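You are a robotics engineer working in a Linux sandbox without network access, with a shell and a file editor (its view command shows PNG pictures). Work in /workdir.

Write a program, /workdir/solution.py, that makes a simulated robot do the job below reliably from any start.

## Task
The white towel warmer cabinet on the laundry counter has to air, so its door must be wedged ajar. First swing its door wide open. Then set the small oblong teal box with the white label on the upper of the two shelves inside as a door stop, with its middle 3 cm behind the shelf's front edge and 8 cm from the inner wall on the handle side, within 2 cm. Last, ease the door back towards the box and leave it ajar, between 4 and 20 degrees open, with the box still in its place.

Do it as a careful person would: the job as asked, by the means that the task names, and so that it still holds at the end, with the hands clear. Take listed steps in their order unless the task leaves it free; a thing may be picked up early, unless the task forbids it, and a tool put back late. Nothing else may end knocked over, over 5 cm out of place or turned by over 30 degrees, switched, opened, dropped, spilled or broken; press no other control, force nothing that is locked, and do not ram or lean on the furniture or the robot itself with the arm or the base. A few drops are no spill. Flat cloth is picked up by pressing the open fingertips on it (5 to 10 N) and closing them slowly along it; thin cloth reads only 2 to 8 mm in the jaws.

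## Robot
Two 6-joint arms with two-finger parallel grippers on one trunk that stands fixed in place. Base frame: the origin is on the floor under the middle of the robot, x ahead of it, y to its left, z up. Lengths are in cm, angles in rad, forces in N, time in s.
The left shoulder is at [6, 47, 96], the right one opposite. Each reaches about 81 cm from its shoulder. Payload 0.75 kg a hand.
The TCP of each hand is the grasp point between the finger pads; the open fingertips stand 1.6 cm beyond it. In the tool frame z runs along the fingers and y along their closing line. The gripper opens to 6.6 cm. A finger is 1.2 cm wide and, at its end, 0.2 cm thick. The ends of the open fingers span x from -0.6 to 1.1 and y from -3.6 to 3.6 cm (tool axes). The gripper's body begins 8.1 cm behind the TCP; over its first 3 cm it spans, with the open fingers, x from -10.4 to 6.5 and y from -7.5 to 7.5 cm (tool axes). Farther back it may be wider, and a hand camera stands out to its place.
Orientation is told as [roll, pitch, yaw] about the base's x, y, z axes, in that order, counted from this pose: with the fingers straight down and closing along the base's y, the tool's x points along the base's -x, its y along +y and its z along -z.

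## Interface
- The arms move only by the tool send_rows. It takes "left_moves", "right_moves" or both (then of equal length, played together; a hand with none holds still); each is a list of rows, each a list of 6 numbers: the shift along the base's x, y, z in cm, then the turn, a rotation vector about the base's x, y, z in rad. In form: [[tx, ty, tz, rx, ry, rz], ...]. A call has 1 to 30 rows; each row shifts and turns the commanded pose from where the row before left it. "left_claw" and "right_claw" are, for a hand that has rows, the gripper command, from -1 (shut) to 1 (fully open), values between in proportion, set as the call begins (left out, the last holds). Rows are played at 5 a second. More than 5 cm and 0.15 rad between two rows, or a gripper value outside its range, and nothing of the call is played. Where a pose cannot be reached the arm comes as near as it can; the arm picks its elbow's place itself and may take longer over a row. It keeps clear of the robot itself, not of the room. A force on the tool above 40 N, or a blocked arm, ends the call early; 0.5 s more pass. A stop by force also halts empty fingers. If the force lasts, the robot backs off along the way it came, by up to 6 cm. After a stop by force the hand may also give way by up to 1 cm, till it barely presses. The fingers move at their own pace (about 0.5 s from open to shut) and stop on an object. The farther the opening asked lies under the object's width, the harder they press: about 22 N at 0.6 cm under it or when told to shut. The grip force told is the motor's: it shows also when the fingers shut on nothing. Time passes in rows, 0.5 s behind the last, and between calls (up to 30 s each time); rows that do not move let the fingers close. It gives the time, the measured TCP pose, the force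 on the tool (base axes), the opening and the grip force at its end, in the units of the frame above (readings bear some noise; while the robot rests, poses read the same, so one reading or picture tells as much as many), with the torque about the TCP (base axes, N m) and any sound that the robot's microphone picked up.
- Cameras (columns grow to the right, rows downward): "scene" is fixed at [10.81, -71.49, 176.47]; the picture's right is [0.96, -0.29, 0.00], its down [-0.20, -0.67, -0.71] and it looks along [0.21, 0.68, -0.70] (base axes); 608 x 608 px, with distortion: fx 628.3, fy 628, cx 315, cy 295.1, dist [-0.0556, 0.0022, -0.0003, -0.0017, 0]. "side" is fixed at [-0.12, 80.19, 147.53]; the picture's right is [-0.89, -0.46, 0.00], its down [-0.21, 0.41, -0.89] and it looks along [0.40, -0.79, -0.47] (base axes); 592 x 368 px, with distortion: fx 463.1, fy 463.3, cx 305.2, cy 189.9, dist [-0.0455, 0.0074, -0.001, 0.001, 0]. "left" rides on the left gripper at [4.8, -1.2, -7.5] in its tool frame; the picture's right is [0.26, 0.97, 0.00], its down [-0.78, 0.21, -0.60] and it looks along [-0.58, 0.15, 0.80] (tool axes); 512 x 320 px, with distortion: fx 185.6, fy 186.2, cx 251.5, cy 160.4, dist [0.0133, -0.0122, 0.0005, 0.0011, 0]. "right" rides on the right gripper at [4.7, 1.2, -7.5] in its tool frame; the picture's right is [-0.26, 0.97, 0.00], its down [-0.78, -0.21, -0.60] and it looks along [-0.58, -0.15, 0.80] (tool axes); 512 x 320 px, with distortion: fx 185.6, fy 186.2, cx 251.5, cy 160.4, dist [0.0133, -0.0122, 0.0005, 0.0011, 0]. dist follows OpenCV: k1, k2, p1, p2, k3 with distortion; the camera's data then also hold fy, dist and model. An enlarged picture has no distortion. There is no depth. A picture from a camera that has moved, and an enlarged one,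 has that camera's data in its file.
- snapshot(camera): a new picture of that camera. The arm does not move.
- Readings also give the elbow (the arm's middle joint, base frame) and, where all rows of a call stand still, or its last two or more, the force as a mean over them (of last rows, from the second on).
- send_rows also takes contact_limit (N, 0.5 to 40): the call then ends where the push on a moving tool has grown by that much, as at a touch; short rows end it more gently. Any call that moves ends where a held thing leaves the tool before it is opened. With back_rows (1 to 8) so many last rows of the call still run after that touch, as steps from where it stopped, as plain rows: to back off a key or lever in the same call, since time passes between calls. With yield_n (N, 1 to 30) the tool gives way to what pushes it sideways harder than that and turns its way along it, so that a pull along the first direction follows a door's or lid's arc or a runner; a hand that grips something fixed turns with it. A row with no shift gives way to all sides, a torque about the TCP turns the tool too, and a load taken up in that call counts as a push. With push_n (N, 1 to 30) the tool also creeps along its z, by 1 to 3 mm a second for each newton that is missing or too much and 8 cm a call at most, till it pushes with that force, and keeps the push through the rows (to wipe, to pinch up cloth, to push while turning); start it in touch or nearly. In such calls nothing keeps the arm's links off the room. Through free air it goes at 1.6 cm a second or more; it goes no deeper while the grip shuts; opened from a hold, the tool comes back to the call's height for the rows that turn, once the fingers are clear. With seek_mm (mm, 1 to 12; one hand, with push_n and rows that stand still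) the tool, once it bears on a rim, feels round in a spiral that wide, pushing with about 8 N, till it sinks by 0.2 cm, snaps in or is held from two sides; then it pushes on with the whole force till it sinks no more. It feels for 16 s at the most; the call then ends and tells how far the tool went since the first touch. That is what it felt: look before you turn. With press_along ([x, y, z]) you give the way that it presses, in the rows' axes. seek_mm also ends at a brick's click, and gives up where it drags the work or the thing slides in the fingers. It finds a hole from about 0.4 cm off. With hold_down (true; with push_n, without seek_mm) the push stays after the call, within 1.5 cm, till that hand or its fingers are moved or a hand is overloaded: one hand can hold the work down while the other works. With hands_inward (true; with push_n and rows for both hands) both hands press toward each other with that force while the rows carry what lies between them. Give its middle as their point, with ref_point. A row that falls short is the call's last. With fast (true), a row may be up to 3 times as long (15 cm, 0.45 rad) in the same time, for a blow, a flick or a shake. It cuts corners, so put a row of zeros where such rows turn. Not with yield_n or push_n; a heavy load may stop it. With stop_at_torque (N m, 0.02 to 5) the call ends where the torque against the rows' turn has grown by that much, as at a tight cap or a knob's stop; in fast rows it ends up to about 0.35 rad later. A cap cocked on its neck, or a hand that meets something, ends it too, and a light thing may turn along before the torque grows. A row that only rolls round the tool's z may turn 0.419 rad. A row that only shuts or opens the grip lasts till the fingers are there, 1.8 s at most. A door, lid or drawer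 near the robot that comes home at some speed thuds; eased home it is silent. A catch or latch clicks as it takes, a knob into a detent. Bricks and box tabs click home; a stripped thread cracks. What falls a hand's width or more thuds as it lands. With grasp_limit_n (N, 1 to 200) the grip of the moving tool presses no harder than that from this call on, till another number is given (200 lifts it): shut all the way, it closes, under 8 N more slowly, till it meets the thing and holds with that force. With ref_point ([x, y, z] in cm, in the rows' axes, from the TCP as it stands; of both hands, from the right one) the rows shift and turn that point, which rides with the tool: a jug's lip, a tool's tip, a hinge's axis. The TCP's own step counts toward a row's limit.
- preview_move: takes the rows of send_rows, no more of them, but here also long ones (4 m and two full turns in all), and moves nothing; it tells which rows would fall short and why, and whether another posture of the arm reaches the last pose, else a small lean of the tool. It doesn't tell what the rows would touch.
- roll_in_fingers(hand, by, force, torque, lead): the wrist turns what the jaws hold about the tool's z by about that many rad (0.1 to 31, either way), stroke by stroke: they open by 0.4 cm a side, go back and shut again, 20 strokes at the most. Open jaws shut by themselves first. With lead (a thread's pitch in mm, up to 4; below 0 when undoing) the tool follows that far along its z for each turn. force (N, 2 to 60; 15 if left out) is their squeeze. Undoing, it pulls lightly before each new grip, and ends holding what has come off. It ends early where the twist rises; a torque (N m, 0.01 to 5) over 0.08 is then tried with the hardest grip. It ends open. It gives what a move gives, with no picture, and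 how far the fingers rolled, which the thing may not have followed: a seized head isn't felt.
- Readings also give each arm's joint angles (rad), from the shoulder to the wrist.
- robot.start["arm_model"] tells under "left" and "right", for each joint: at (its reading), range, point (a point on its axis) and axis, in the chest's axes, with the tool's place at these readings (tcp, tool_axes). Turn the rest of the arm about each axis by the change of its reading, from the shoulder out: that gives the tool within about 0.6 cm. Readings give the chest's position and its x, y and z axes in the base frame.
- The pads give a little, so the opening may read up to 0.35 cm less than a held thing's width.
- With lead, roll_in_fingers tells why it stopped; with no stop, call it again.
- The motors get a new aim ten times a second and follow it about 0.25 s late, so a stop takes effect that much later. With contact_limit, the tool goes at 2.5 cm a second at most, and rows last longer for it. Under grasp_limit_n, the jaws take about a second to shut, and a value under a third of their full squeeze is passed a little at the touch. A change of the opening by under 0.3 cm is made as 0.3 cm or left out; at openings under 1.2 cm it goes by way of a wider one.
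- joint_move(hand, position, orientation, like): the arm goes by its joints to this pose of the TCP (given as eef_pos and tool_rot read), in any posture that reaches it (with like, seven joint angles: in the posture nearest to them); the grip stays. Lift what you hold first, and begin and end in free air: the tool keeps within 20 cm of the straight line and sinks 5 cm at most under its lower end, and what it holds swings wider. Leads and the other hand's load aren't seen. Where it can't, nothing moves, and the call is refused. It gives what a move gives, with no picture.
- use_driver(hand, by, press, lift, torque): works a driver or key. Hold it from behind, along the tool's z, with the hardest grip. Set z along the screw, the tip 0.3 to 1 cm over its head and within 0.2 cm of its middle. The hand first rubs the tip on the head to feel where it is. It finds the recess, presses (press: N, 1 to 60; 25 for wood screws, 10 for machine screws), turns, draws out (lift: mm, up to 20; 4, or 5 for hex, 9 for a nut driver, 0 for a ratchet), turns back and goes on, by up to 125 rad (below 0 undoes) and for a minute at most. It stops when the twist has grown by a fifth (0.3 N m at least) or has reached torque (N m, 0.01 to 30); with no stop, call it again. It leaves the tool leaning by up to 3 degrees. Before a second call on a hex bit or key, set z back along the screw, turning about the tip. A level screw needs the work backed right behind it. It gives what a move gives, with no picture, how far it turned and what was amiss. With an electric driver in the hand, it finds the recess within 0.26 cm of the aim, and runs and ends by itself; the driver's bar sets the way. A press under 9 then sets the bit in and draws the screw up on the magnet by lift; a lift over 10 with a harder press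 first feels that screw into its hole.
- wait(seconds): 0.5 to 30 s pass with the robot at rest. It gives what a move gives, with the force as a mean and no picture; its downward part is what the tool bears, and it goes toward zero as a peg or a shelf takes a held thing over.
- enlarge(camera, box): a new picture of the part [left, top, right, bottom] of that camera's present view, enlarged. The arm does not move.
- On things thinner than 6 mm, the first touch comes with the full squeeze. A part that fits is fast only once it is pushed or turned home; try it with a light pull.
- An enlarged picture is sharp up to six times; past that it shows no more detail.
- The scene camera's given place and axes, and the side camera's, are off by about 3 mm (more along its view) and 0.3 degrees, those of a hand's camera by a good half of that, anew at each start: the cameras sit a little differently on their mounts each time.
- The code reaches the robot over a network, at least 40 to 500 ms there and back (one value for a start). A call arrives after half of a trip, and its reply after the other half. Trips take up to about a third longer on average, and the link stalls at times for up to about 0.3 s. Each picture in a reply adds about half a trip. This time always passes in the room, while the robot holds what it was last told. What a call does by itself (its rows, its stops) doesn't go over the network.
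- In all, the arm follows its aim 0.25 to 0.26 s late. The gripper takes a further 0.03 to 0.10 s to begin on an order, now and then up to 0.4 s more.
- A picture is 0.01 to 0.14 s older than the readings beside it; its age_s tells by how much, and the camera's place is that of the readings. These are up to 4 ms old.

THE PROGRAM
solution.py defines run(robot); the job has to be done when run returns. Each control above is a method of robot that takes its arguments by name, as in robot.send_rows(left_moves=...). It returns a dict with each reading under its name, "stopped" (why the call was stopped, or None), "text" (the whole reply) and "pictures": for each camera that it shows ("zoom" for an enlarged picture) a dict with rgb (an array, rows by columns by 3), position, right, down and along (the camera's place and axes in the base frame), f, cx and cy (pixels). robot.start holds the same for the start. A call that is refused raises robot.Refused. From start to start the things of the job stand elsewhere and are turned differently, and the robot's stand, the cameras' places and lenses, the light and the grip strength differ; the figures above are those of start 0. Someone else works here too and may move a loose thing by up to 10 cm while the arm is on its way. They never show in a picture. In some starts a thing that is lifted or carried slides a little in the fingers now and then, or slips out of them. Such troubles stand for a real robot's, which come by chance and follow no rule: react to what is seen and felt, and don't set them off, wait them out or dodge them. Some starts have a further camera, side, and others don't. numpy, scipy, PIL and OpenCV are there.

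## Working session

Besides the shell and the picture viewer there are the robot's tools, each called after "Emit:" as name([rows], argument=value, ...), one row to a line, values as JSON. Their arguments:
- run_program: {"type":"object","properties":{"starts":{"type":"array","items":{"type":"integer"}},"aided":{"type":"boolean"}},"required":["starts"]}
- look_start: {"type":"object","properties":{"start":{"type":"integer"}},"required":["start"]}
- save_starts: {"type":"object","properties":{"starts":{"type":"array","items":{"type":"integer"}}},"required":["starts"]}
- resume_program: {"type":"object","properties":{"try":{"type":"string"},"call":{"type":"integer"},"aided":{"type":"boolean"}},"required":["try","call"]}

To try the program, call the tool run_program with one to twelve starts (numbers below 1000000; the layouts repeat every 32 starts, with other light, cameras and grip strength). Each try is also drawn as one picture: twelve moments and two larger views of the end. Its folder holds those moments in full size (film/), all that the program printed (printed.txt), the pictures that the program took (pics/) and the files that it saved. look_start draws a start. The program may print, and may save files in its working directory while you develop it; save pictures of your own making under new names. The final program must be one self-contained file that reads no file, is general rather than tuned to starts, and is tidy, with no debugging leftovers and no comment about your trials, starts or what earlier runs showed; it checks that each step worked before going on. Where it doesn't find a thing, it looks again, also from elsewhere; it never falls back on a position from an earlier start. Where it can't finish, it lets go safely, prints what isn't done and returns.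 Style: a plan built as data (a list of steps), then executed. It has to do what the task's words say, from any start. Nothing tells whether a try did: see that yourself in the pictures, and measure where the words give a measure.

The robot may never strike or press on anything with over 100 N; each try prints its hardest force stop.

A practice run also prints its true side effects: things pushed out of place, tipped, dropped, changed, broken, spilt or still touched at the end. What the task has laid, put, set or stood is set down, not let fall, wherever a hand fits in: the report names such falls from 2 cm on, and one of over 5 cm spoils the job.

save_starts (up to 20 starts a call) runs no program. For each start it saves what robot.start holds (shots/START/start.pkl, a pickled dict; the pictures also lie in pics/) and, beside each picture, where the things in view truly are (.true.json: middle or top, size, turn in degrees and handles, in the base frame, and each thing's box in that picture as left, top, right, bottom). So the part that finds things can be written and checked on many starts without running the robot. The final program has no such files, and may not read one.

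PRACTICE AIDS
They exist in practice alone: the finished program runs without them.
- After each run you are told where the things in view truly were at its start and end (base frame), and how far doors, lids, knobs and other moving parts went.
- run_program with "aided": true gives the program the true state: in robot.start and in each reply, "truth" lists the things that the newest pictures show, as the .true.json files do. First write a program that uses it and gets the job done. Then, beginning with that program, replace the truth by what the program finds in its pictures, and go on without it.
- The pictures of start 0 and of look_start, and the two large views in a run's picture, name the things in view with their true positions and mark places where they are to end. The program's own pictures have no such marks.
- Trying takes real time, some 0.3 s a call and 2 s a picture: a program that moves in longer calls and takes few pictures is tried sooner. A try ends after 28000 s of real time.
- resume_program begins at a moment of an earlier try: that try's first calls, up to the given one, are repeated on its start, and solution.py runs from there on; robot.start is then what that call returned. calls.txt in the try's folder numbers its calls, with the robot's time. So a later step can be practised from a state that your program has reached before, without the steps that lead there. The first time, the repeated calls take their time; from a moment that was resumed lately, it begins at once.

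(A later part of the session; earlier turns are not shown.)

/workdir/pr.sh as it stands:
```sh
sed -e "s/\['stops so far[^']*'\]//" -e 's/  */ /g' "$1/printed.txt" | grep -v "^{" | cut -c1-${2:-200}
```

```bash
cd /workdir && sh pr.sh runs/009_start0 200 | sed -n 43,75p; echo; sh pr.sh runs/009_start26 200 | sed -n 1,120p
```

```text
 #38 t79 l 4 [36.9 1.1 86. ] F [-5 14 4] w 6.59 0.0 [ 1.3 0.7 1.4 -1.2 1.1 2. ] 
 look #39 [-0.07 0.1 0.67] [-0.4 0.7 0.2] merit 95
 box #39 [44.38 -0.49 83.6 ] yaw -0.3 pitch -0.3 merit 62 ([44.0, -0.8, 83.7], -90.0, 0)
 #40 t82 l 6 [39.6 1.2 84.5] F [-6 15 4] w 6.59 0.1 [ 1.2 0.8 1.4 -1.2 1. 2. ] 
 #41 t84 l 6 [42.4 1.2 82.8] F [-8 15 6] w 6.59 0.0 [ 1.2 0.8 1.3 -1.2 1. 2. ] 
 #42 t86 l 6 [42.5 1. 82.9] F [-5 11 5] w 5.57 13.3 [ 1.2 0.9 1.3 -1.2 1. 2. ] 
 held #43 [-2.65 -0.04 0.38] dip 30.0 -> [44.09 -0.61 83.7 ] yaw -0.1 pitch -0.2 merit 26 ([44.0, -0.9, 83.8], -90.0, 0)
 held #43 [-2.65 -0. 0.5 ] dip 25.4 -> [44.05 -0.66 83.37] yaw -0.4 pitch 4.4 merit 26 ([44.0, -0.9, 83.8], -90.0, 0)
 held #43 [-2.66 0.02 0.52] dip 24.7 -> [44.04 -0.68 83.32] yaw -0.5 pitch 5.1 merit 26 ([44.0, -0.9, 83.8], -90.0, 0)
 #44 t89 l 4 [42.4 1.3 84.5] F [ 6 -18 -10] w 5.57 13.0 [ 1.2 0.8 1.3 -1.2 1. 1.9] 
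 held #45 [-2.59 -0.02 0.29] dip 30.0 -> [43.96 -0.31 85.4 ] yaw -0.4 pitch 0.3 merit 27 ([43.9, -0.6, 85.4], -90.0, 2)
 held #45 [-2.62 0.04 0.38] dip 26.9 -> [43.96 -0.35 85.17] yaw -0.0 pitch 3.4 merit 27 ([43.9, -0.6, 85.4], -90.0, 2)
 held #45 [-2.62 0.04 0.39] dip 26.5 -> [43.95 -0.35 85.14] yaw -0.2 pitch 3.8 merit 27 ([43.9, -0.6, 85.4], -90.0, 2)
done: pick up the box
 #46 t93 l 14 [ 52. 14.6 104.6] F [ 0 -2 -8] w 5.57 12.9 [ 0.8 0.3 1.5 -1. 0.9 1.4] 
 held #47 [-2.65 -0.04 0.35] dip 29.7 -> [ 53.98 13.44 105.31] yaw 0.2 pitch 1.5 merit 22 ([54.0, 13.2, 105.5], -89.0, 1)
 held #47 [-2.66 -0.04 0.41] dip 27.4 -> [ 53.96 13.44 105.14] yaw 0.1 pitch 3.7 merit 23 ([54.0, 13.2, 105.5], -89.0, 1)
 held #47 [-2.66 -0.04 0.41] dip 27.4 -> [ 53.96 13.44 105.14] yaw 0.2 pitch 3.8 merit 23 ([54.0, 13.2, 105.5], -89.0, 1)
 #48 t95 l 2 [ 51.7 15.3 105.2] F [ 12 -15 0] w 5.57 13.2 [ 0.8 0.3 1.5 -1. 0.8 1.4] 
 #49 t98 l 14 [ 64.5 15.7 106. ] F [-19 14 -5] w 5.57 13.7 [ 0.6 0.6 1. -0.8 0.8 1.1] 
 held #50 [-3.2 0.05 0.72] dip 29.7 -> [ 66.92 14.45 106.29] yaw -0.0 pitch -0.8 merit 15 ([66.4, 14.3, 106.7], -90.0, 2)
 held #50 [-3.33 0.07 0.74] dip 26.4 -> [ 67.01 14.43 106.08] yaw -0.2 pitch 2.5 merit 19 ([66.4, 14.3, 106.7], -90.0, 2)
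 held #50 [-3.32 -0.05 0.97] dip 14.4 -> [ 66.68 14.52 105.19] yaw -0.7 pitch 14.5 merit 22 ([66.4, 14.3, 106.7], -90.0, 2)
 #51 t101 l 7 [ 65.1 16.2 104.6] F [ 8 -6 2] w 5.57 13.7 [ 0.7 0.6 1.2 -1.4 0.7 1.6] 
 #52 t102 l 1 [ 64.8 15.8 104.4] F [14 -9 -2] w 5.57 13.8 [ 0.7 0.6 1.2 -1.4 0.7 1.6] 
 #53 t103 l 1 [ 64.6 16. 103.8] F [ 17 -12 -2] w 5.57 13.2 [ 0.7 0.6 1.2 -1.4 0.7 1.6] 
 held #54 [-3.27 -0.04 0.96] dip 14.4 -> [ 66.84 14.2 103.9 ] yaw 0.3 pitch 0.8 merit 19 ([66.2, 14.0, 105.3], -89.0, 15)
 held #54 [-3.26 -0.03 0.98] dip 14.0 -> [ 66.82 14.18 103.86] yaw 0.1 pitch 1.3 merit 19 ([66.2, 14.0, 105.3], -89.0, 15)
 held #54 [-3.27 -0.05 0.97] dip 14.5 -> [ 66.84 14.2 103.91] yaw 0.2 pitch 0.7 merit 19 ([66.2, 14.0, 105.3], -89.0, 15)
 #55 t105 l 1 [ 64.5 16.1 103.9] F [ 18 -15 -3] w 5.57 13.7 [ 0.7 0.6 1.2 -1.4 0.7 1.7] 
 #56 t106 l 1 [ 64.5 16.1 103.8] F [ 14 -11 -2] w 5.57 13.1 [ 0.7 0.6 1.3 -1.4 0.7 1.7] 
 #57 t107 l 1 [ 64.5 16.2 103.8] F [-3 2 -2] w 5.57 12.8 [ 0.7 0.6 1.3 -1.4 0.7 1.7] 
 #58 t109 l 6 [ 64.5 16.2 103.8] F [-5 4 -2] w 6.56 0.0 [ 0.7 0.6 1.3 -1.4 0.7 1.7] 

 cabinet [59.48 18.92] -0.3 merit 283 lead 283 [59.9, 19.8, 98.0]
done: find the cabinet
 #3 t6 r 10 [ 42.5 -24. 111.8] F [10 10 6] w 6.59 0.1 [ 0.7 -0.2 1.9 -0.4 0.7 0.5] 
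 look #4 [-0.72 0.33 0.7 ] [-1. -2.5 0.3] merit 114
 #5 t8 r 5 [ 46.9 -23.4 108.8] F [-12 -7 -4] w 6.59 0.1 [ 0.6 -0.1 1.8 -0.3 0.6 0.5] 
 look #6 [-0.11 -0.08 0.04] [-0.2 -0. 0.1] merit 86
 #7 t11 r 5 [ 51.1 -21.7 104.6] F [-13 -6 -2] w 6.59 0.1 [ 0.6 0.1 1.8 -0.3 0.5 0.5] 
 look #8 [-0.3 -0.05 -0.24] [ 0. -0.7 -0.1] merit 88
 #9 t13 r 3 [ 53.8 -21. 102.7] F [-13 -7 -1] w 6.59 0.0 [ 0.6 0.2 1.7 -0.3 0.5 0.5] 
 #10 t14 r 4 [ 56.4 -20.2 100.3] F [-14 -8 -1] w 6.59 0.0 [ 0.5 0.3 1.6 -0.3 0.4 0.5] 
 #11 t17 r 6 [ 56.4 -19.7 100.4] F [-5 -1 3] w 1.09 32.0 [ 0.5 0.3 1.6 -0.3 0.4 0.5] 
 #12 t20 r 11 [ 51.8 -19.1 100.2] F [12 9 4] w 1.06 31.4 [ 0.7 0.2 1.7 -0.7 0.5 1. ] 
 #13 t25 r 23 [30.2 -5.5 99.9] F [ 1 -17 0] w 1.06 32.3 [ 1.3 0.6 1.2 -0.8 1.7 1.8] 
 #14 t27 r 6 [ 29.8 -5.3 100.1] F [-2 -9 -1] w 6.59 0.1 [ 1.4 0.6 1.2 -0.8 1.7 1.8] 
 #15 t29 r 6 [ 24.9 -2.5 104.6] F [ -2 -25 -7] w 6.59 0.0 [ 1.5 0.6 0.9 -0.8 1.9 1.8] 
 door #17 45.5 lead 113 expected 45.7 true 45.3
done: pull the door open by its handle
 plan push 4.0 right [ 33. 111.5 0.6] [50. 15. 0.] 96
 #18 t34 r 6 [ 24.9 -2.5 104.6] F [ -2 -15 -4] w 0.0 23.7 [ 1.5 0.6 0.9 -0.8 1.9 1.7] 
 #19 t42 r 30 [ 40.5 -12.7 109.8] F [-2 -1 4] w 0.0 24.4 [ 0.5 0.5 0.9 0.6 1.8 -0.7] 
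 #20 t44 r 11 [ 43.4 -9.9 112.8] F [3 2 5] w 0.0 24.1 [ 0.4 0.6 1.1 1.4 1.7 -1.6] 
 #21 t51 r 30 [ 28.8 11. 111.4] F [ -8 -16 -4] w 0.0 24.6 [ 1. 0.4 1.3 1.4 0.8 -1.6] 
 #22 t53 r 6 [ 28. 16.2 111.1] F [ -9 -19 -3] w 0.0 24.3 [ 1.1 0.5 1.1 1.3 0.6 -1.4] 
 door #24 93.0 lead 77 expected 92.7 true 92.8
 #25 t56 r 4 [ 27.7 17.9 111.6] F [ -9 -20 -3] w 0.0 24.0 [ 1.1 0.6 1.1 1.2 0.6 -1.2] 
 #26 t58 r 4 [ 28.3 14.7 109.8] F [11 21 0] w 0.0 24.3 [ 1. 0.5 1.2 1.4 0.7 -1.5] 
 door #28 95.5 lead 61 expected 96.0 true 95.7
done: swing the door wide open
 #29 t62 r 6 [ 28.2 14.6 109.8] F [ 7 15 -3] w 6.56 0.0 [ 1. 0.5 1.2 1.4 0.7 -1.5] 
 #30 t67 r 22 [ 43.8 -12.4 109.6] F [ 8 15 2] w 6.56 0.1 [ 1. 0.2 1.4 -0.8 1.1 1.2] 
 look #31 [ 0.06 -0.17 -0.18] [-0.5 -0.4 -0. ] merit 96
done: look at the shelf
 door #33 95.5 lead 67 expected 95.5 true 95.7
 search box #33 (array([ 42.77, -25.59, 83.34]), 0, 0) merit 234 ([43.2, -25.0, 83.7], -90.0, 0)
done: find the box
 plan pick 2.4 right [-3. 0. 0.6] dip 30
 #34 t74 r 12 [ 28.6 -27.6 92.7] F [2 1 6] w 6.56 0.1 [ 1.3 -0.1 2.6 -1.4 1. 2.4] 
 look #35 [ 0.03 -0.15 0.26] [0.2 0.3 0.1] merit 91
 box #35 [ 43.3 -25.65 83.39] yaw -0.1 pitch -0.1 merit 89 ([43.2, -25.0, 83.7], -90.0, 0)
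 #36 t77 r 7 [ 32.9 -27.6 88. ] F [-6 -7 6] w 6.56 0.1 [ 1.1 0.1 2.6 -1.6 0.9 2.6] 
 look #37 [-0.12 -0.12 -0.04] [-0. -0.3 0.2] merit 59
 box #37 [ 43.15 -25.71 83.6 ] yaw -0.2 pitch -0.2 merit 68 ([43.2, -25.0, 83.7], -90.0, 0)
 #38 t80 r 4 [ 35.7 -27.1 87. ] F [-7 -7 6] w 6.56 0.1 [ 1. 0.2 2.5 -1.7 0.9 2.6] 
 look #39 [-0.09 -0.12 -0.14] [ 0.1 -0.2 0. ] merit 61
 box #39 [ 44.63 -25.58 83. ] yaw -0.2 pitch -0.2 merit 24 ([42.3, -32.6, 83.7], -91.0, 0)
 #40 t83 r 7 [ 28.8 -26.7 90.2] F [ 5 10 -9] w 6.56 0.1 [ 1.3 0. 2.6 -1.4 1. 2.4] 
did not work: pick up the box
 door #42 95.5 lead 63 expected 95.5 true 95.7
 search box #42 (array([ 41.82, -33.22, 83.33]), -1, 0) merit 210 ([42.3, -32.6, 83.7], -91.0, 0)
done: find the box
 plan pick 1.6 right [-3. 0. 0.6] dip 35
 #43 t87 r 4 [ 27.9 -33.8 91.8] F [ 2 13 -6] w 6.56 0.1 [ 1.2 -0.3 2.7 -1.3 0.9 2.2] 
 look #44 [ 0.04 -0.03 0.01] [ 0.1 0.1 -0.2] merit 65
 box #44 [ 42.38 -33.18 83.37] yaw -0.9 pitch -0.0 merit 91 ([42.3, -32.6, 83.7], -91.0, 0)
 #45 t90 r 6 [ 32.2 -34.8 89.3] F [-7 -6 5] w 6.56 0.1 [ 0.9 -0.2 2.7 -1.6 0.8 2.4] 
 look #46 [ 0.02 0. -0.02] [ 0.2 0.2 -0.1] merit 53
 box #46 [ 42.07 -33.15 83.49] yaw -0.9 pitch -0.1 merit 85 ([42.3, -32.6, 83.7], -91.0, 0)
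 #47 t93 r 4 [ 34.6 -34.4 87.6] F [-7 -7 6] w 6.56 0.1 [ 0.8 -0. 2.7 -1.8 0.7 2.6] 
 look #48 [ 0.11 0.06 -0.05] [ 0.1 0.1 -0.2] merit 42
 box #48 [ 41.91 -33.18 83.63] yaw -0.7 pitch -0.2 merit 74 ([42.3, -32.6, 83.7], -91.0, 0)
 #49 t96 r 6 [ 37.2 -34.4 85.8] F [-8 -6 7] w 6.56 0.1 [ 0.8 0.1 2.6 -2. 0.7 2.7] 
 #50 t98 r 6 [ 40. -34.6 84.2] F [-9 -4 6] w 6.56 0.2 [ 0.7 0.2 2.6 -2.2 0.7 2.8] 
 #51 t100 r 6 [ 40.1 -34.5 84.2] F [-6 -4 6] w 5.57 14.8 [ 0.7 0.2 2.6 -2.2 0.7 2.8] 
 held #52 [-2.69 0.16 0.55] dip 34.4 -> [ 41.86 -33.23 83.74] yaw -0.7 pitch 0.1 merit 25 ([42.4, -32.6, 83.8], -90.0, 0)
 held #52 [-2.77 0.13 0.63] dip 31.1 -> [ 41.91 -33.19 83.51] yaw -0.4 pitch 3.4 merit 26 ([42.4, -32.6, 83.8], -90.0, 0)
 held #52 [-2.79 0.15 0.67] dip 29.9 -> [ 41.91 -33.21 83.41] yaw -0.6 pitch 4.6 merit 26 ([42.4, -32.6, 83.8], -90.0, 0)
 #53 t102 r 4 [ 39.7 -34.7 86.9] F [ -2 1 -13] w 5.57 14.3 [ 0.7 0.1 2.6 -2. 0.7 2.6] 
 held #54 [-2.68 0.15 0.6 ] dip 34.3 -> [ 41.53 -33.51 86.46] yaw -0.8 pitch 1.4 merit 23 ([42.1, -32.9, 86.6], -91.0, 1)
 held #54 [-2.65 0.15 0.58] dip 34.8 -> [ 41.5 -33.5 86.5] yaw -0.7 pitch 0.9 merit 23 ([42.1, -32.9, 86.6], -91.0, 1)
 held #54 [-2.54 0.11 0.45] dip 36.8 -> [ 41.4 -33.46 86.71] yaw -0.5 pitch -1.1 merit 23 ([42.1, -32.9, 86.6], -91.0, 1)
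done: pick up the box
 #55 t105 r 5 [ 43.6 -26.3 88.7] F [ -6 -10 3] w 5.57 15.0 [ 0.8 0.2 2.3 -1.7 0.7 2.4] 
 held #56 [-2.7 0.06 0.56] dip 34.5 -> [ 45.34 -25.01 88.59] yaw 0.0 pitch -1.0 merit 24 ([45.8, -24.4, 88.7], -90.0, 2)
 held #56 [-2.63 0.08 0.48] dip 36.9 -> [ 45.28 -25.03 88.79] yaw -0.0 pitch -3.4 merit 25 ([45.8, -24.4, 88.7], -90.0, 2)
 held #56 [-2.6 0.05 0.45] dip 37.4 -> [ 45.25 -25.01 88.84] yaw -0.0 pitch -3.8 merit 24 ([45.8, -24.4, 88.7], -90.0, 2)
 #57 t106 r 1 [ 43.6 -26.4 88. ] F [-7 -9 3] w 5.57 14.5 [ 0.8 0.2 2.3 -1.7 0.7 2.3] 
 #58 t108 r 4 [ 43.8 -26.1 85.2] F [1 3 6] w 5.57 14.8 [ 0.8 0.3 2.3 -1.8 0.7 2.5] 
 held #59 [-2.63 0.12 0.56] dip 34.6 -> [ 45.37 -24.73 84.92] yaw 0.2 pitch -0.0 merit 23 ([45.9, -24.2, 85.0], -90.0, 1)
 held #59 [-2.65 0.16 0.57] dip 36.1 -> [ 45.41 -24.76 84.97] yaw 0.3 pitch -1.5 merit 24 ([45.9, -24.2, 85.0], -90.0, 1)
 held #59 [-2.62 0.17 0.57] dip 36.5 -> [ 45.38 -24.78 84.99] yaw 0.1 pitch -2.0 merit 24 ([45.9, -24.2, 85.0], -90.0, 1)
 #60 t109 r 1 [ 43.7 -26.4 84.9] F [2 2 5] w 5.57 14.5 [ 0.8 0.3 2.3 -1.8 0.7 2.5] 
 #61 t110 r 2 [ 43.7 -26.6 84. ] F [-5 -4 8] w 5.57 15.1 [ 0.8 0.4 2.3 -1.9 0.7 2.5] 
 #62 t112 r 6 [ 43.6 -26.7 83.7] F [-4 -4 5] w 6.56 0.0 [ 0.8 0.4 2.3 -1.9 0.7 2.5] 
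 #63 t116 r 12 [ 36.2 -26.5 88. ] F [ 9 9 -9] w 6.56 0.1 [ 1. 0.1 2.4 -1.5 0.8 2.4] 
did not work: set the box on the upper shelf
 door #65 96.0 lead 62 expected 95.5 true 95.7
 search box #65 (array([ 45.34, -25.23, 83.39]), -179, 0) merit 112 ([45.8, -24.5, 83.7], -90.0, 0)
done: find the box
 plan pick 2.1 right [-3. 0. 0.6] dip 35
 #66 t120 r 3 [ 31.8 -26.5 91.8] F [ 7 11 -6] w 6.56 0.1 [ 1.1 -0.1 2.5 -1.3 0.9 2.2] 
 look #67 [-0.12 -0.17 0.04] [-0.1 -0.2 0.1] merit 76
 box #67 [ 45.83 -25.24 83.42] yaw 0.1 pitch -0.1 merit 89 ([45.8, -24.5, 83.7], -90.0, 0)
 #68 t123 r 6 [ 35.6 -26.8 89.5] F [-7 -9 5] w 6.56 0.1 [ 1. 0.1 2.5 -1.5 0.8 2.3] 
 look #69 [-0.24 -0.19 0.01] [0.1 0. 0.2] merit 63
 box #69 [ 45.65 -25.21 83.55] yaw 0.4 pitch -0.1 merit 84 ([45.8, -24.5, 83.7], -90.0, 0)
 #70 t126 r 4 [ 38.4 -26.7 87.4] F [-7 -8 5] w 6.56 0.1 [ 0.9 0.2 2.4 -1.7 0.8 2.4] 
 look #71 [ 0.36 -0.02 0.27] [ 0.5 -0.7 0.1] merit 48
 box #71 [ 45.48 -25.24 83.65] yaw 0.3 pitch -0.1 merit 76 ([45.8, -24.5, 83.7], -90.0, 0)
 #72 t128 r 5 [ 40.8 -26.6 85.7] F [-8 -7 6] w 6.56 0.1 [ 0.9 0.3 2.4 -1.8 0.7 2.5] 
 #73 t130 r 6 [ 43.5 -26.7 84. ] F [-9 -6 6] w 6.56 0.0 [ 0.8 0.4 2.3 -1.9 0.7 2.5] 
 #74 t133 r 6 [ 43.6 -26.7 83.9] F [-5 -5 4] w 5.57 14.6 [ 0.8 0.4 2.3 -1.9 0.7 2.5] 
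 held #75 [-2.88 0.17 0.49] dip 35.3 -> [ 45.41 -25.45 83.71] yaw 0.5 pitch 0.0 merit 23 ([45.9, -24.7, 83.8], -89.0, 0)
 held #75 [-2.91 0.18 0.51] dip 34.5 -> [ 45.43 -25.47 83.65] yaw 0.4 pitch 0.8 merit 24 ([45.9, -24.7, 83.8], -89.0, 0)
 held #75 [-2.91 0.17 0.52] dip 33.5 -> [ 45.42 -25.45 83.59] yaw 0.5 pitch 1.8 merit 24 ([45.9, -24.7, 83.8], -89.0, 0)
 #76 t135 r 4 [ 43.2 -26.9 86.3] F [ 0 0 -12] w 5.57 14.8 [ 0.8 0.3 2.3 -1.7 0.7 2.3] 
 held #77 [-2.79 0.12 0.39] dip 35.2 -> [ 45.04 -25.62 86.2 ] yaw 0.5 pitch 1.4 merit 23 ([45.6, -25.0, 86.2], -89.0, 1)
 held #77 [-2.77 0.12 0.37] dip 36.3 -> [ 45.03 -25.62 86.28] yaw 0.5 pitch 0.4 merit 23 ([45.6, -25.0, 86.2], -89.0, 1)
 held #77 [-2.77 0.13 0.37] dip 36.2 -> [ 45.03 -25.63 86.27] yaw 0.5 pitch 0.5 merit 23 ([45.6, -25.0, 86.2], -89.0, 1)
done: pick up the box
 #78 t136 r 1 [ 43.5 -26.4 87.6] F [ 2 -1 -12] w 5.57 14.2 [ 0.8 0.2 2.3 -1.7 0.7 2.3] 
 held #79 [-2.72 0.09 0.43] dip 35.2 -> [ 45.21 -25.1 87.59] yaw 0.2 pitch 0.2 merit 24 ([45.9, -24.5, 87.6], -89.0, 0)
 held #79 [-2.71 0.09 0.43] dip 35.2 -> [ 45.21 -25.1 87.58] yaw 0.2 pitch 0.2 merit 24 ([45.9, -24.5, 87.6], -89.0, 0)
 held #79 [-2.72 0.09 0.45] dip 34.6 -> [ 45.21 -25.1 87.53] yaw 0.2 pitch 0.9 merit 24 ([45.9, -24.5, 87.6], -89.0, 0)
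 #80 t138 r 3 [ 43.9 -26. 86.4] F [-1 -2 5] w 5.57 15.4 [ 0.8 0.3 2.3 -1.8 0.7 2.5] 
 held #81 [-2.74 0.09 0.46] dip 35.1 -> [ 45.63 -24.61 86.41] yaw -0.3 pitch -1.3 merit 26 ([46.2, -24.0, 86.4], -90.0, 3)
 held #81 [-2.75 0.09 0.47] dip 34.8 -> [ 45.64 -24.61 86.38] yaw -0.3 pitch -0.9 merit 26 ([46.2, -24.0, 86.4], -90.0, 3)
 held #81 [-2.75 0.09 0.47] dip 34.6 -> [ 45.64 -24.61 86.37] yaw -0.2 pitch -0.8 merit 26 ([46.2, -24.0, 86.4], -90.0, 3)
 #82 t140 r 2 [ 43.8 -26.3 84.9] F [3 1 4] w 5.57 14.3 [ 0.8 0.3 2.3 -1.8 0.7 2.5] 
 #83 t141 r 2 [ 43.7 -26.3 83.9] F [2 2 8] w 5.57 15.5 [ 0.8 0.4 2.3 -1.9 0.7 2.5] 
 #84 t143 r 6 [ 43.6 -26.4 83.7] F [1 2 6] w 6.56 0.1 [ 0.8 0.4 2.3 -1.9 0.7 2.5] 
```

View /workdir/runs/009_start0/film.png

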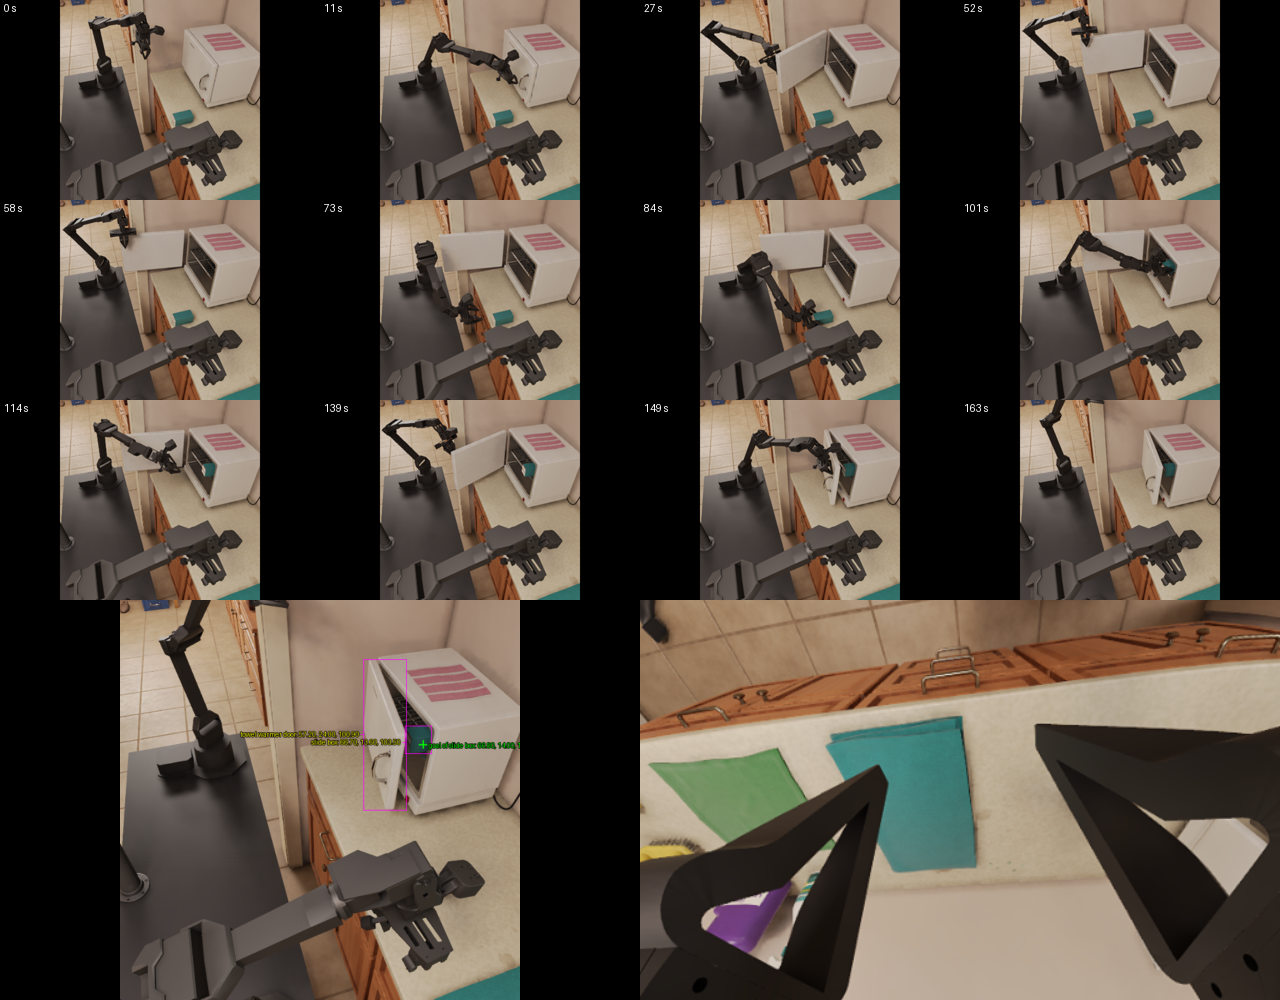

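```bash
cd /workdir && sh pr.sh runs/009_start26 170 | sed -n 120,240p | grep -v "look #" | awk '!/held/ || !seen[$2]++'; python show.py runs/009_start0 43 47 50 54 raw
```

```text
 #84 t143 r 6 [ 43.6 -26.4 83.7] F [1 2 6] w 6.56 0.1 [ 0.8 0.4 2.3 -1.9 0.7 2.5] 
 #85 t146 r 12 [ 36. -26.5 87.7] F [ 7 10 -9] w 6.56 0.0 [ 1. 0.1 2.4 -1.6 0.8 2.4] 
did not work: set the box on the upper shelf
 door #87 96.0 lead 60 expected 96.0 true 95.7
 search box #87 (array([ 45.57, -24.81, 83.3 ]), -177, 1) merit 110 ([46.0, -24.3, 83.7], -89.0, 0)
done: find the box
 plan pick 2.1 right [-3. 0. 0.6] dip 35
 #88 t150 r 3 [ 32.3 -26.6 91.8] F [ 8 10 -6] w 6.56 0.0 [ 1.1 -0.1 2.5 -1.4 0.8 2.2] 
 box #89 [ 45.92 -24.97 83.39] yaw 0.8 pitch 0.0 merit 91 ([46.0, -24.3, 83.7], -89.0, 0)
 #90 t153 r 5 [ 35.7 -26.7 89.5] F [-8 -7 4] w 6.56 0.0 [ 1. 0.1 2.5 -1.6 0.8 2.3] 
 box #91 [ 45.74 -24.92 83.5 ] yaw 1.0 pitch -0.1 merit 82 ([46.0, -24.3, 83.7], -89.0, 0)
 #92 t156 r 4 [ 38.5 -26.5 87.5] F [-9 -7 4] w 6.56 0.0 [ 0.9 0.2 2.4 -1.7 0.7 2.4] 
 box #93 [ 45.6 -25.01 83.71] yaw 0.8 pitch -0.1 merit 76 ([46.0, -24.3, 83.7], -89.0, 0)
 #94 t159 r 6 [ 40.8 -26.3 85.8] F [-9 -6 4] w 6.56 0.0 [ 0.9 0.3 2.4 -1.8 0.7 2.5] 
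 #95 t161 r 6 [ 43.7 -26.4 83.8] F [-9 -6 6] w 6.56 0.0 [ 0.8 0.4 2.3 -1.9 0.7 2.5] 
 #96 t163 r 6 [ 43.8 -26.3 83.8] F [-6 -5 3] w 5.57 15.0 [ 0.8 0.4 2.3 -1.9 0.7 2.5] 
 held #97 [-2.82 0.18 0.32] dip 34.7 -> [ 45.58 -25.05 83.84] yaw 0.8 pitch 0.0 merit 25 ([46.0, -24.3, 83.8], -89.0, 0)
 #98 t166 r 4 [ 43.5 -26.5 86.2] F [ 1 0 -9] w 5.6 15.3 [ 0.8 0.3 2.3 -1.7 0.7 2.3] 
 held #99 [-2.56 -0.02 0.56] dip 35.0 -> [ 45.02 -25.11 85.96] yaw 0.7 pitch 1.2 merit 13 ([45.7, -24.7, 83.9], -91.0, 0)
done: pick up the box
 #100 t168 r 3 [ 40.9 -26. 90.5] F [10 9 -8] w 5.6 15.9 [ 0.9 0.1 2.3 -1.5 0.7 2.2] 
 held #101 [-5.83 0.11 2.72] dip 36.1 -> [ 45.84 -24.8 88.41] yaw -0.2 pitch -0.5 merit 37 ([43.2, -24.2, 88.4], -92.0, 2)
 #102 t169 r 1 [ 40.1 -26.2 90. ] F [ 9 8 -8] w 5.6 15.6 [ 0.9 0.1 2.3 -1.5 0.7 2.2] 
 #103 t171 r 4 [ 40.3 -26. 88. ] F [2 2 5] w 5.6 15.8 [ 0.9 0.2 2.3 -1.7 0.7 2.4] 
 held #104 [-5.97 0.05 2.81] dip 36.4 -> [ 45.39 -24.71 85.86] yaw -0.1 pitch -1.2 merit 38 ([42.6, -24.1, 85.8], -91.0, 3)
 #105 t172 r 2 [ 40.2 -26.3 87.1] F [0 2 4] w 5.6 16.1 [ 0.9 0.2 2.4 -1.7 0.7 2.4] 
 #106 t174 r 2 [ 40.3 -26.4 86.1] F [-2 -1 11] w 5.57 15.8 [ 0.9 0.2 2.4 -1.7 0.7 2.4] 
 #107 t176 r 6 [ 40.3 -26.5 85.7] F [0 0 6] w 6.56 0.2 [ 0.9 0.2 2.4 -1.7 0.7 2.4] 
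 #108 t179 r 12 [ 32.9 -26.3 90.3] F [ 8 10 -8] w 6.56 0.2 [ 1.1 -0. 2.5 -1.3 0.8 2.2] 
did not work: set the box on the upper shelf
 door #110 96.0 lead 59 expected 96.0 true 95.7
 search box #110 (array([ 42.02, -25.17, 83.36]), 1, -1) merit 120 ([42.6, -24.5, 83.7], -91.0, 0)
done: find the box
 plan pick 2.3 right [-3. 0. 0.6] dip 30
 #111 t183 r 3 [ 27.9 -26.4 90.8] F [ 3 10 -6] w 6.56 0.1 [ 1.3 -0. 2.6 -1.4 1. 2.4] 
 box #112 [ 42.59 -25.29 83.52] yaw -1.1 pitch -0.0 merit 78 ([42.6, -24.5, 83.7], -91.0, 0)
 #113 t186 r 6 [ 32.4 -26.8 88.7] F [-6 -8 6] w 6.56 0.1 [ 1.2 0.1 2.5 -1.5 1. 2.5] 
 box #114 [ 42.39 -25.3 83.62] yaw -0.8 pitch -0.2 merit 76 ([42.6, -24.5, 83.7], -91.0, 0)
 #115 t188 r 4 [ 34.9 -26.5 87. ] F [-6 -7 6] w 6.56 0.0 [ 1.1 0.2 2.5 -1.7 0.9 2.6] 
 box #116 [ 42.32 -25.29 83.74] yaw -0.7 pitch -0.2 merit 62 ([42.6, -24.5, 83.7], -91.0, 0)
 #117 t192 r 6 [ 37.8 -26.6 85.5] F [-7 -7 6] w 6.56 0.0 [ 1. 0.3 2.4 -1.8 0.9 2.6] 
 #118 t193 r 6 [ 40.4 -26.7 84. ] F [-7 -6 7] w 6.56 0.1 [ 0.9 0.4 2.4 -1.9 0.9 2.7] 
 #119 t196 r 6 [ 40.6 -26.7 84.1] F [-6 -8 6] w 5.57 15.0 [ 0.9 0.4 2.4 -1.9 0.9 2.7] 
 held #120 [-2.65 0.13 0.57] dip 29.8 -> [ 42.1 -25.36 83.8 ] yaw -0.5 pitch 0.2 merit 28 ([42.6, -24.6, 83.8], -91.0, 0)
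 #121 t198 r 4 [ 40.4 -26.8 86.5] F [ 2 2 -13] w 5.57 15.1 [ 0.9 0.3 2.4 -1.8 0.8 2.5] 
 held #122 [-2.69 0.1 0.55] dip 29.4 -> [ 41.95 -25.5 86.34] yaw -0.5 pitch 1.6 merit 27 ([42.5, -24.9, 86.3], -91.0, 2)
done: pick up the box
 #123 t201 r 13 [ 46. -19.2 96.1] F [ 0 -2 -1] w 1.63 0.1 [ 0.9 0.2 2. -1.3 0.8 1.9] ['stopped in row 7 (right hand): the held thing left the tool; the commanded pose is 
did not work: set the box on the upper shelf
 door #126 95.5 lead 66 expected 96.0 true 95.7
 search box #126 (array([ 40.69, -23.83, 83.28]), 143, 0) merit 242 ([41.0, -23.3, 83.7], -127.0, 0)
done: find the box
 plan pick 2.5 right [-3. 0. 0.6] dip 30
 #127 t207 r 6 [ 46. -19.1 96.1] F [-2 -3 -1] w 6.59 0.1 [ 0.9 0.2 2. -1.3 0.8 1.9] 
 #128 t209 r 8 [ 29.2 -15.9 90.8] F [ -3 -14 1] w 6.59 0.0 [ 1.3 0.5 1.7 -0.9 1.6 2.3] 
 box #129 [ 40.89 -24.16 83.75] yaw -36.4 pitch -0.5 merit 71 ([41.0, -23.3, 83.7], -127.0, 0)
 #130 t212 r 5 [ 32.2 -18.1 88.3] F [0 3 6] w 6.59 0.1 [ 1.2 0.5 1.8 -0.9 1.5 2.3] 
 box #131 [ 40.89 -24.19 83.8 ] yaw -36.3 pitch -0.7 merit 64 ([41.0, -23.3, 83.7], -127.0, 0)
 #132 t214 r 4 [ 34.5 -20.3 86.6] F [0 3 6] w 6.59 0.0 [ 1.2 0.5 1.8 -1. 1.4 2.4] 
 box #133 [ 40.87 -24.18 83.69] yaw -36.3 pitch -0.3 merit 41 ([41.0, -23.3, 83.7], -127.0, 0)
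 #134 t217 r 6 [ 36.8 -21.7 85.1] F [0 3 4] w 6.59 0.1 [ 1.1 0.6 1.9 -1. 1.3 2.4] 
 #135 t219 r 6 [ 38.9 -23.5 83.7] F [1 3 6] w 6.59 0.0 [ 1. 0.6 1.9 -1.1 1.3 2.4] 
 #136 t222 r 6 [ 39. -23.6 83.6] F [0 1 6] w 5.57 14.5 [ 1. 0.6 1.9 -1.1 1.3 2.4] 
 held #137 [-2.95 0.01 0.69] dip 29.7 -> [ 40.96 -24.27 83.63] yaw -36.6 pitch -0.2 merit 16 ([41.0, -23.3, 83.7], -126.0, 0)
 #138 t224 r 4 [ 38.7 -23.9 85.8] F [ 3 3 -11] w 5.57 14.8 [ 1. 0.5 1.9 -1.1 1.3 2.3] 
 held #139 [-2.4 0.12 0.37] dip 30.6 -> [ 40.23 -24.37 86.15] yaw -35.9 pitch -1.1 merit 22 ([40.8, -23.7, 86.0], -127.0, 2)
done: pick up the box
 #140 t227 r 9 [ 44. -26. 88.] F [ 8 11 -10] w 5.57 14.8 [ 0.8 0.3 2.3 -1.8 0.7 2.4] 
 held #141 [-2.4 0.09 0.38] dip 30.5 -> [ 45.3 -24.84 88.02] yaw -0.4 pitch 1.7 merit 26 ([45.9, -24.2, 88.0], -91.0, 2)
 #142 t229 r 3 [ 44.1 -26.4 89.2] F [2 1 6] w 5.57 14.5 [ 0.8 0.3 2.3 -1.9 0.8 2.6] 
 #143 t230 r 2 [ 43.7 -26.7 87.5] F [-5 -8 5] w 5.57 14.9 [ 0.8 0.3 2.3 -1.9 0.8 2.6] 
 #144 t231 r 3 [ 43.7 -26.5 84.8] F [-6 -6 6] w 5.57 15.1 [ 0.8 0.4 2.3 -2. 0.9 2.7] 
 held #145 [-2.54 0.12 0.49] dip 26.9 -> [ 45.09 -25.07 84.63] yaw 0.2 pitch 0.4 merit 29 ([45.6, -24.3, 84.7], -90.0, 2)
 #146 t233 r 2 [ 44. -26.6 83.9] F [-7 -7 10] w 5.57 15.2 [ 0.8 0.4 2.3 -2. 0.9 2.7] 
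 #147 t235 r 6 [ 44.1 -26.6 83.9] F [-6 -7 6] w 6.56 0.1 [ 0.8 0.4 2.3 -2. 0.9 2.7] 
 #148 t238 r 12 [ 36.1 -26.2 87. ] F [ 6 9 -11] w 6.56 0.0 [ 1.1 0.3 2.5 -1.7 1. 2.6] 
did not work: set the box on the upper shelf
 door #150 95.5 lead 64 expected 95.5 true 95.7
 search box #150 (array([ 45.42, -25.14, 83.43]), -180, 0) merit 147 ([45.9, -24.4, 83.7], -91.0, 0)
done: find the box
 plan pick 2.1 right [-3. 0. 0.6] dip 35
 #151 t242 r 3 [ 31.9 -26.2 91.7] F [ 4 8 -8] w 6.56 0.1 [ 1.1 -0.1 2.5 -1.3 0.9 2.2] 
 box #152 [ 45.81 -25.19 83.48] yaw -0.4 pitch 0.1 merit 89 ([45.9, -24.4, 83.7], -91.0, 0)
 #153 t245 r 5 [ 35.7 -26.4 89.6] F [-8 -7 5] w 6.56 0.0 [ 1. 0.1 2.4 -1.5 0.8 2.3] 
 box #154 [ 45.6 -25.19 83.54] yaw -0.4 pitch -0.0 merit 84 ([45.9, -24.4, 83.7], -91.0, 0)
 #155 t248 r 4 [ 38.4 -26.3 87.4] F [-8 -7 6] w 6.56 0.0 [ 0.9 0.2 2.4 -1.6 0.8 2.4] 
 box #156 [ 45.42 -25.14 83.69] yaw -0.3 pitch 0.0 merit 74 ([45.9, -24.4, 83.7], -91.0, 0)
 #157 t251 r 6 [ 40.8 -26.5 85.7] F [-8 -7 6] w 6.56 0.0 [ 0.9 0.3 2.4 -1.8 0.7 2.5] 
 #158 t253 r 6 [ 43.6 -26.3 84. ] F [-8 -6 6] w 6.56 0.1 [ 0.8 0.4 2.3 -1.8 0.7 2.5] 
```

View /workdir/v/show.png

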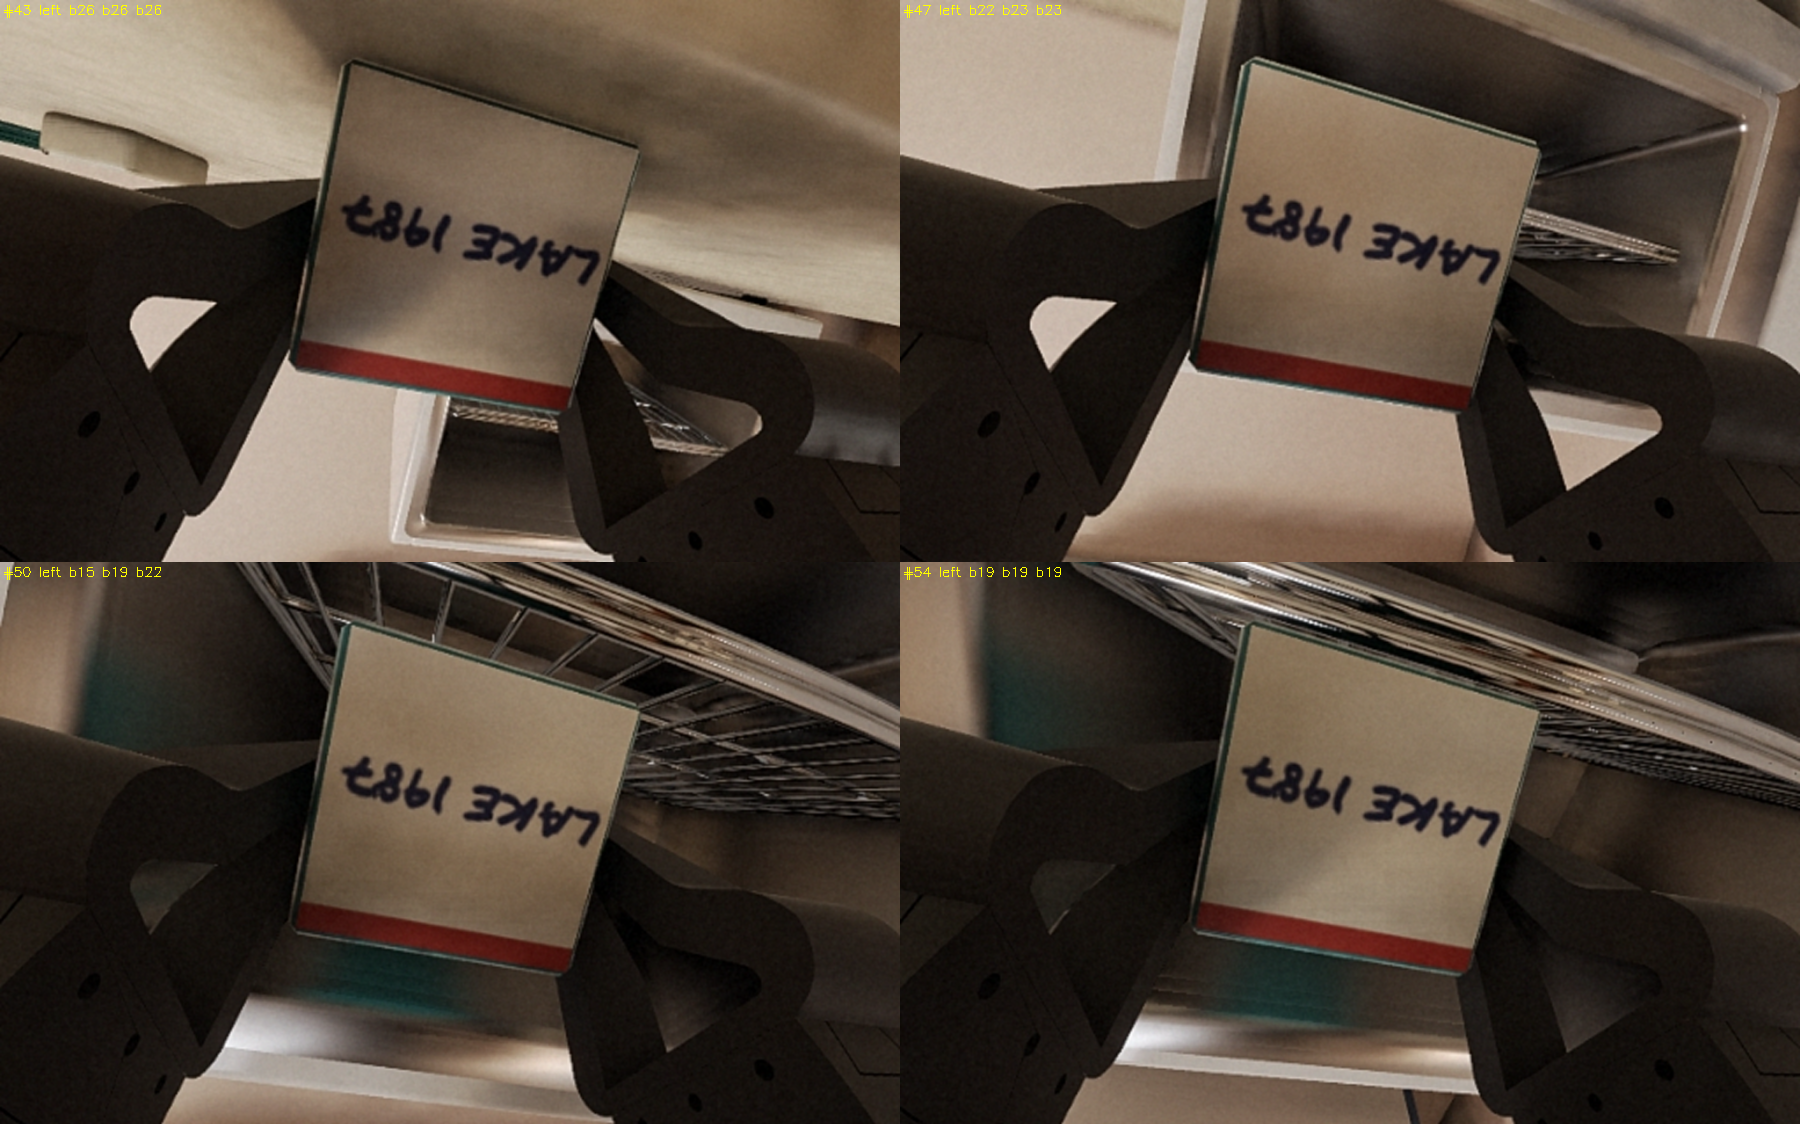

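```bash
cd /workdir && printf 'def run(robot):\n    pass\n' > solution.py; sed -n 118,126p runs/009_start26/calls.txt; python show.py runs/009_start26 97 99 101 104 137 139 raw
```

```text
118 193.4 s send_rows
119 195.7 s send_rows
120 195.9 s snapshot
121 197.8 s send_rows
122 198.0 s snapshot
123 201.2 s send_rows
124 201.5 s snapshot
125 201.8 s snapshot
126 202.1 s snapshot
```

Emit:
resume_program(try="runs/009_start26", call=122, aided=true)

```text
start 26: the program ran to its end; ended at 198 s after 0 calls; force stops 0; side effects: slide box is still touched; picture: runs/010_start26/film.png
truly, at the start (base frame, cm): towel warmer door middle [61.3, -1.1, 100.9], turned to 0.0 degrees (shut 0.0, open 110.0); slide box middle [43.2, -25.0, 83.7], turned -90.0 degrees; towel warmer switch middle [61.4, -16.0, 84.4], turned to -7.0 degrees (shut -7.0, open 7.0)
truly, at the end (base frame, cm): towel warmer door middle [39.0, 20.5, 100.9], turned to 95.7 degrees (shut 0.0, open 110.0); slide box middle [42.5, -24.9, 86.4], turned -91.0 degrees; top towel warmer shelf top [75.8, -1.0, 100.8], turned -90.0 degrees; towel warmer switch middle [61.4, -16.0, 84.4], turned to -7.0 degrees (shut -7.0, open 7.0); cleaning top drawer middle [55.4, -14.5, 66.4], slid to 0.0 (shut 0.0, open 36.0); wrapped soap middle [58.7, -47.0, 82.4], turned -180.0 degrees
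truly, parts that move: towel warmer door turns from 0 (shut) to 110 (open) degrees: 0 at the start, 0 to 95.7 on the way, 95.7 at the end; towel warmer switch turns from -7 (shut) to 7 (open) degrees: -7 at the start, -7 to -7 on the way, -7 at the end; cleaning top drawer slides from 0 (shut) to 360 (open) mm: 0 at the start, 0 to 0 on the way, 0 at the end
```

Emit:
resume_program(try="runs/009_start26", call=126, aided=true)

```text
start 26: the program ran to its end; ended at 202 s after 0 calls; force stops 0; side effects: slide box was dropped, not set down; slide box was let fall 7 cm into its place; picture: runs/011_start26/film.png
truly, at the start (base frame, cm): towel warmer door middle [61.3, -1.1, 100.9], turned to 0.0 degrees (shut 0.0, open 110.0); slide box middle [43.2, -25.0, 83.7], turned -90.0 degrees; towel warmer switch middle [61.4, -16.0, 84.4], turned to -7.0 degrees (shut -7.0, open 7.0)
truly, at the end (base frame, cm): towel warmer door middle [39.0, 20.5, 100.9], turned to 95.7 degrees (shut 0.0, open 110.0); slide box middle [41.0, -23.3, 83.7], turned -127.0 degrees; top towel warmer shelf top [75.8, -1.0, 100.8], turned -90.0 degrees; towel warmer switch middle [61.4, -16.0, 84.4], turned to -7.0 degrees (shut -7.0, open 7.0); cleaning top drawer middle [55.4, -14.5, 66.4], slid to 0.0 (shut 0.0, open 36.0); wrapped soap middle [58.7, -47.0, 82.4], turned -180.0 degrees; dish cloth middle [77.1, -1.2, 115.1], its own corners [[67.7, 8.7, 115.1], [67.1, -10.1, 115.1], [86.0, -10.7, 115.2], [86.5, 8.0, 115.2]], 100% lying open
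truly, parts that move: towel warmer door turns from 0 (shut) to 110 (open) degrees: 0 at the start, 0 to 95.7 on the way, 95.7 at the end; towel warmer switch turns from -7 (shut) to 7 (open) degrees: -7 at the start, -7 to -7 on the way, -7 at the end; cleaning top drawer slides from 0 (shut) to 360 (open) mm: 0 at the start, 0 to 0 on the way, 0 at the end
```

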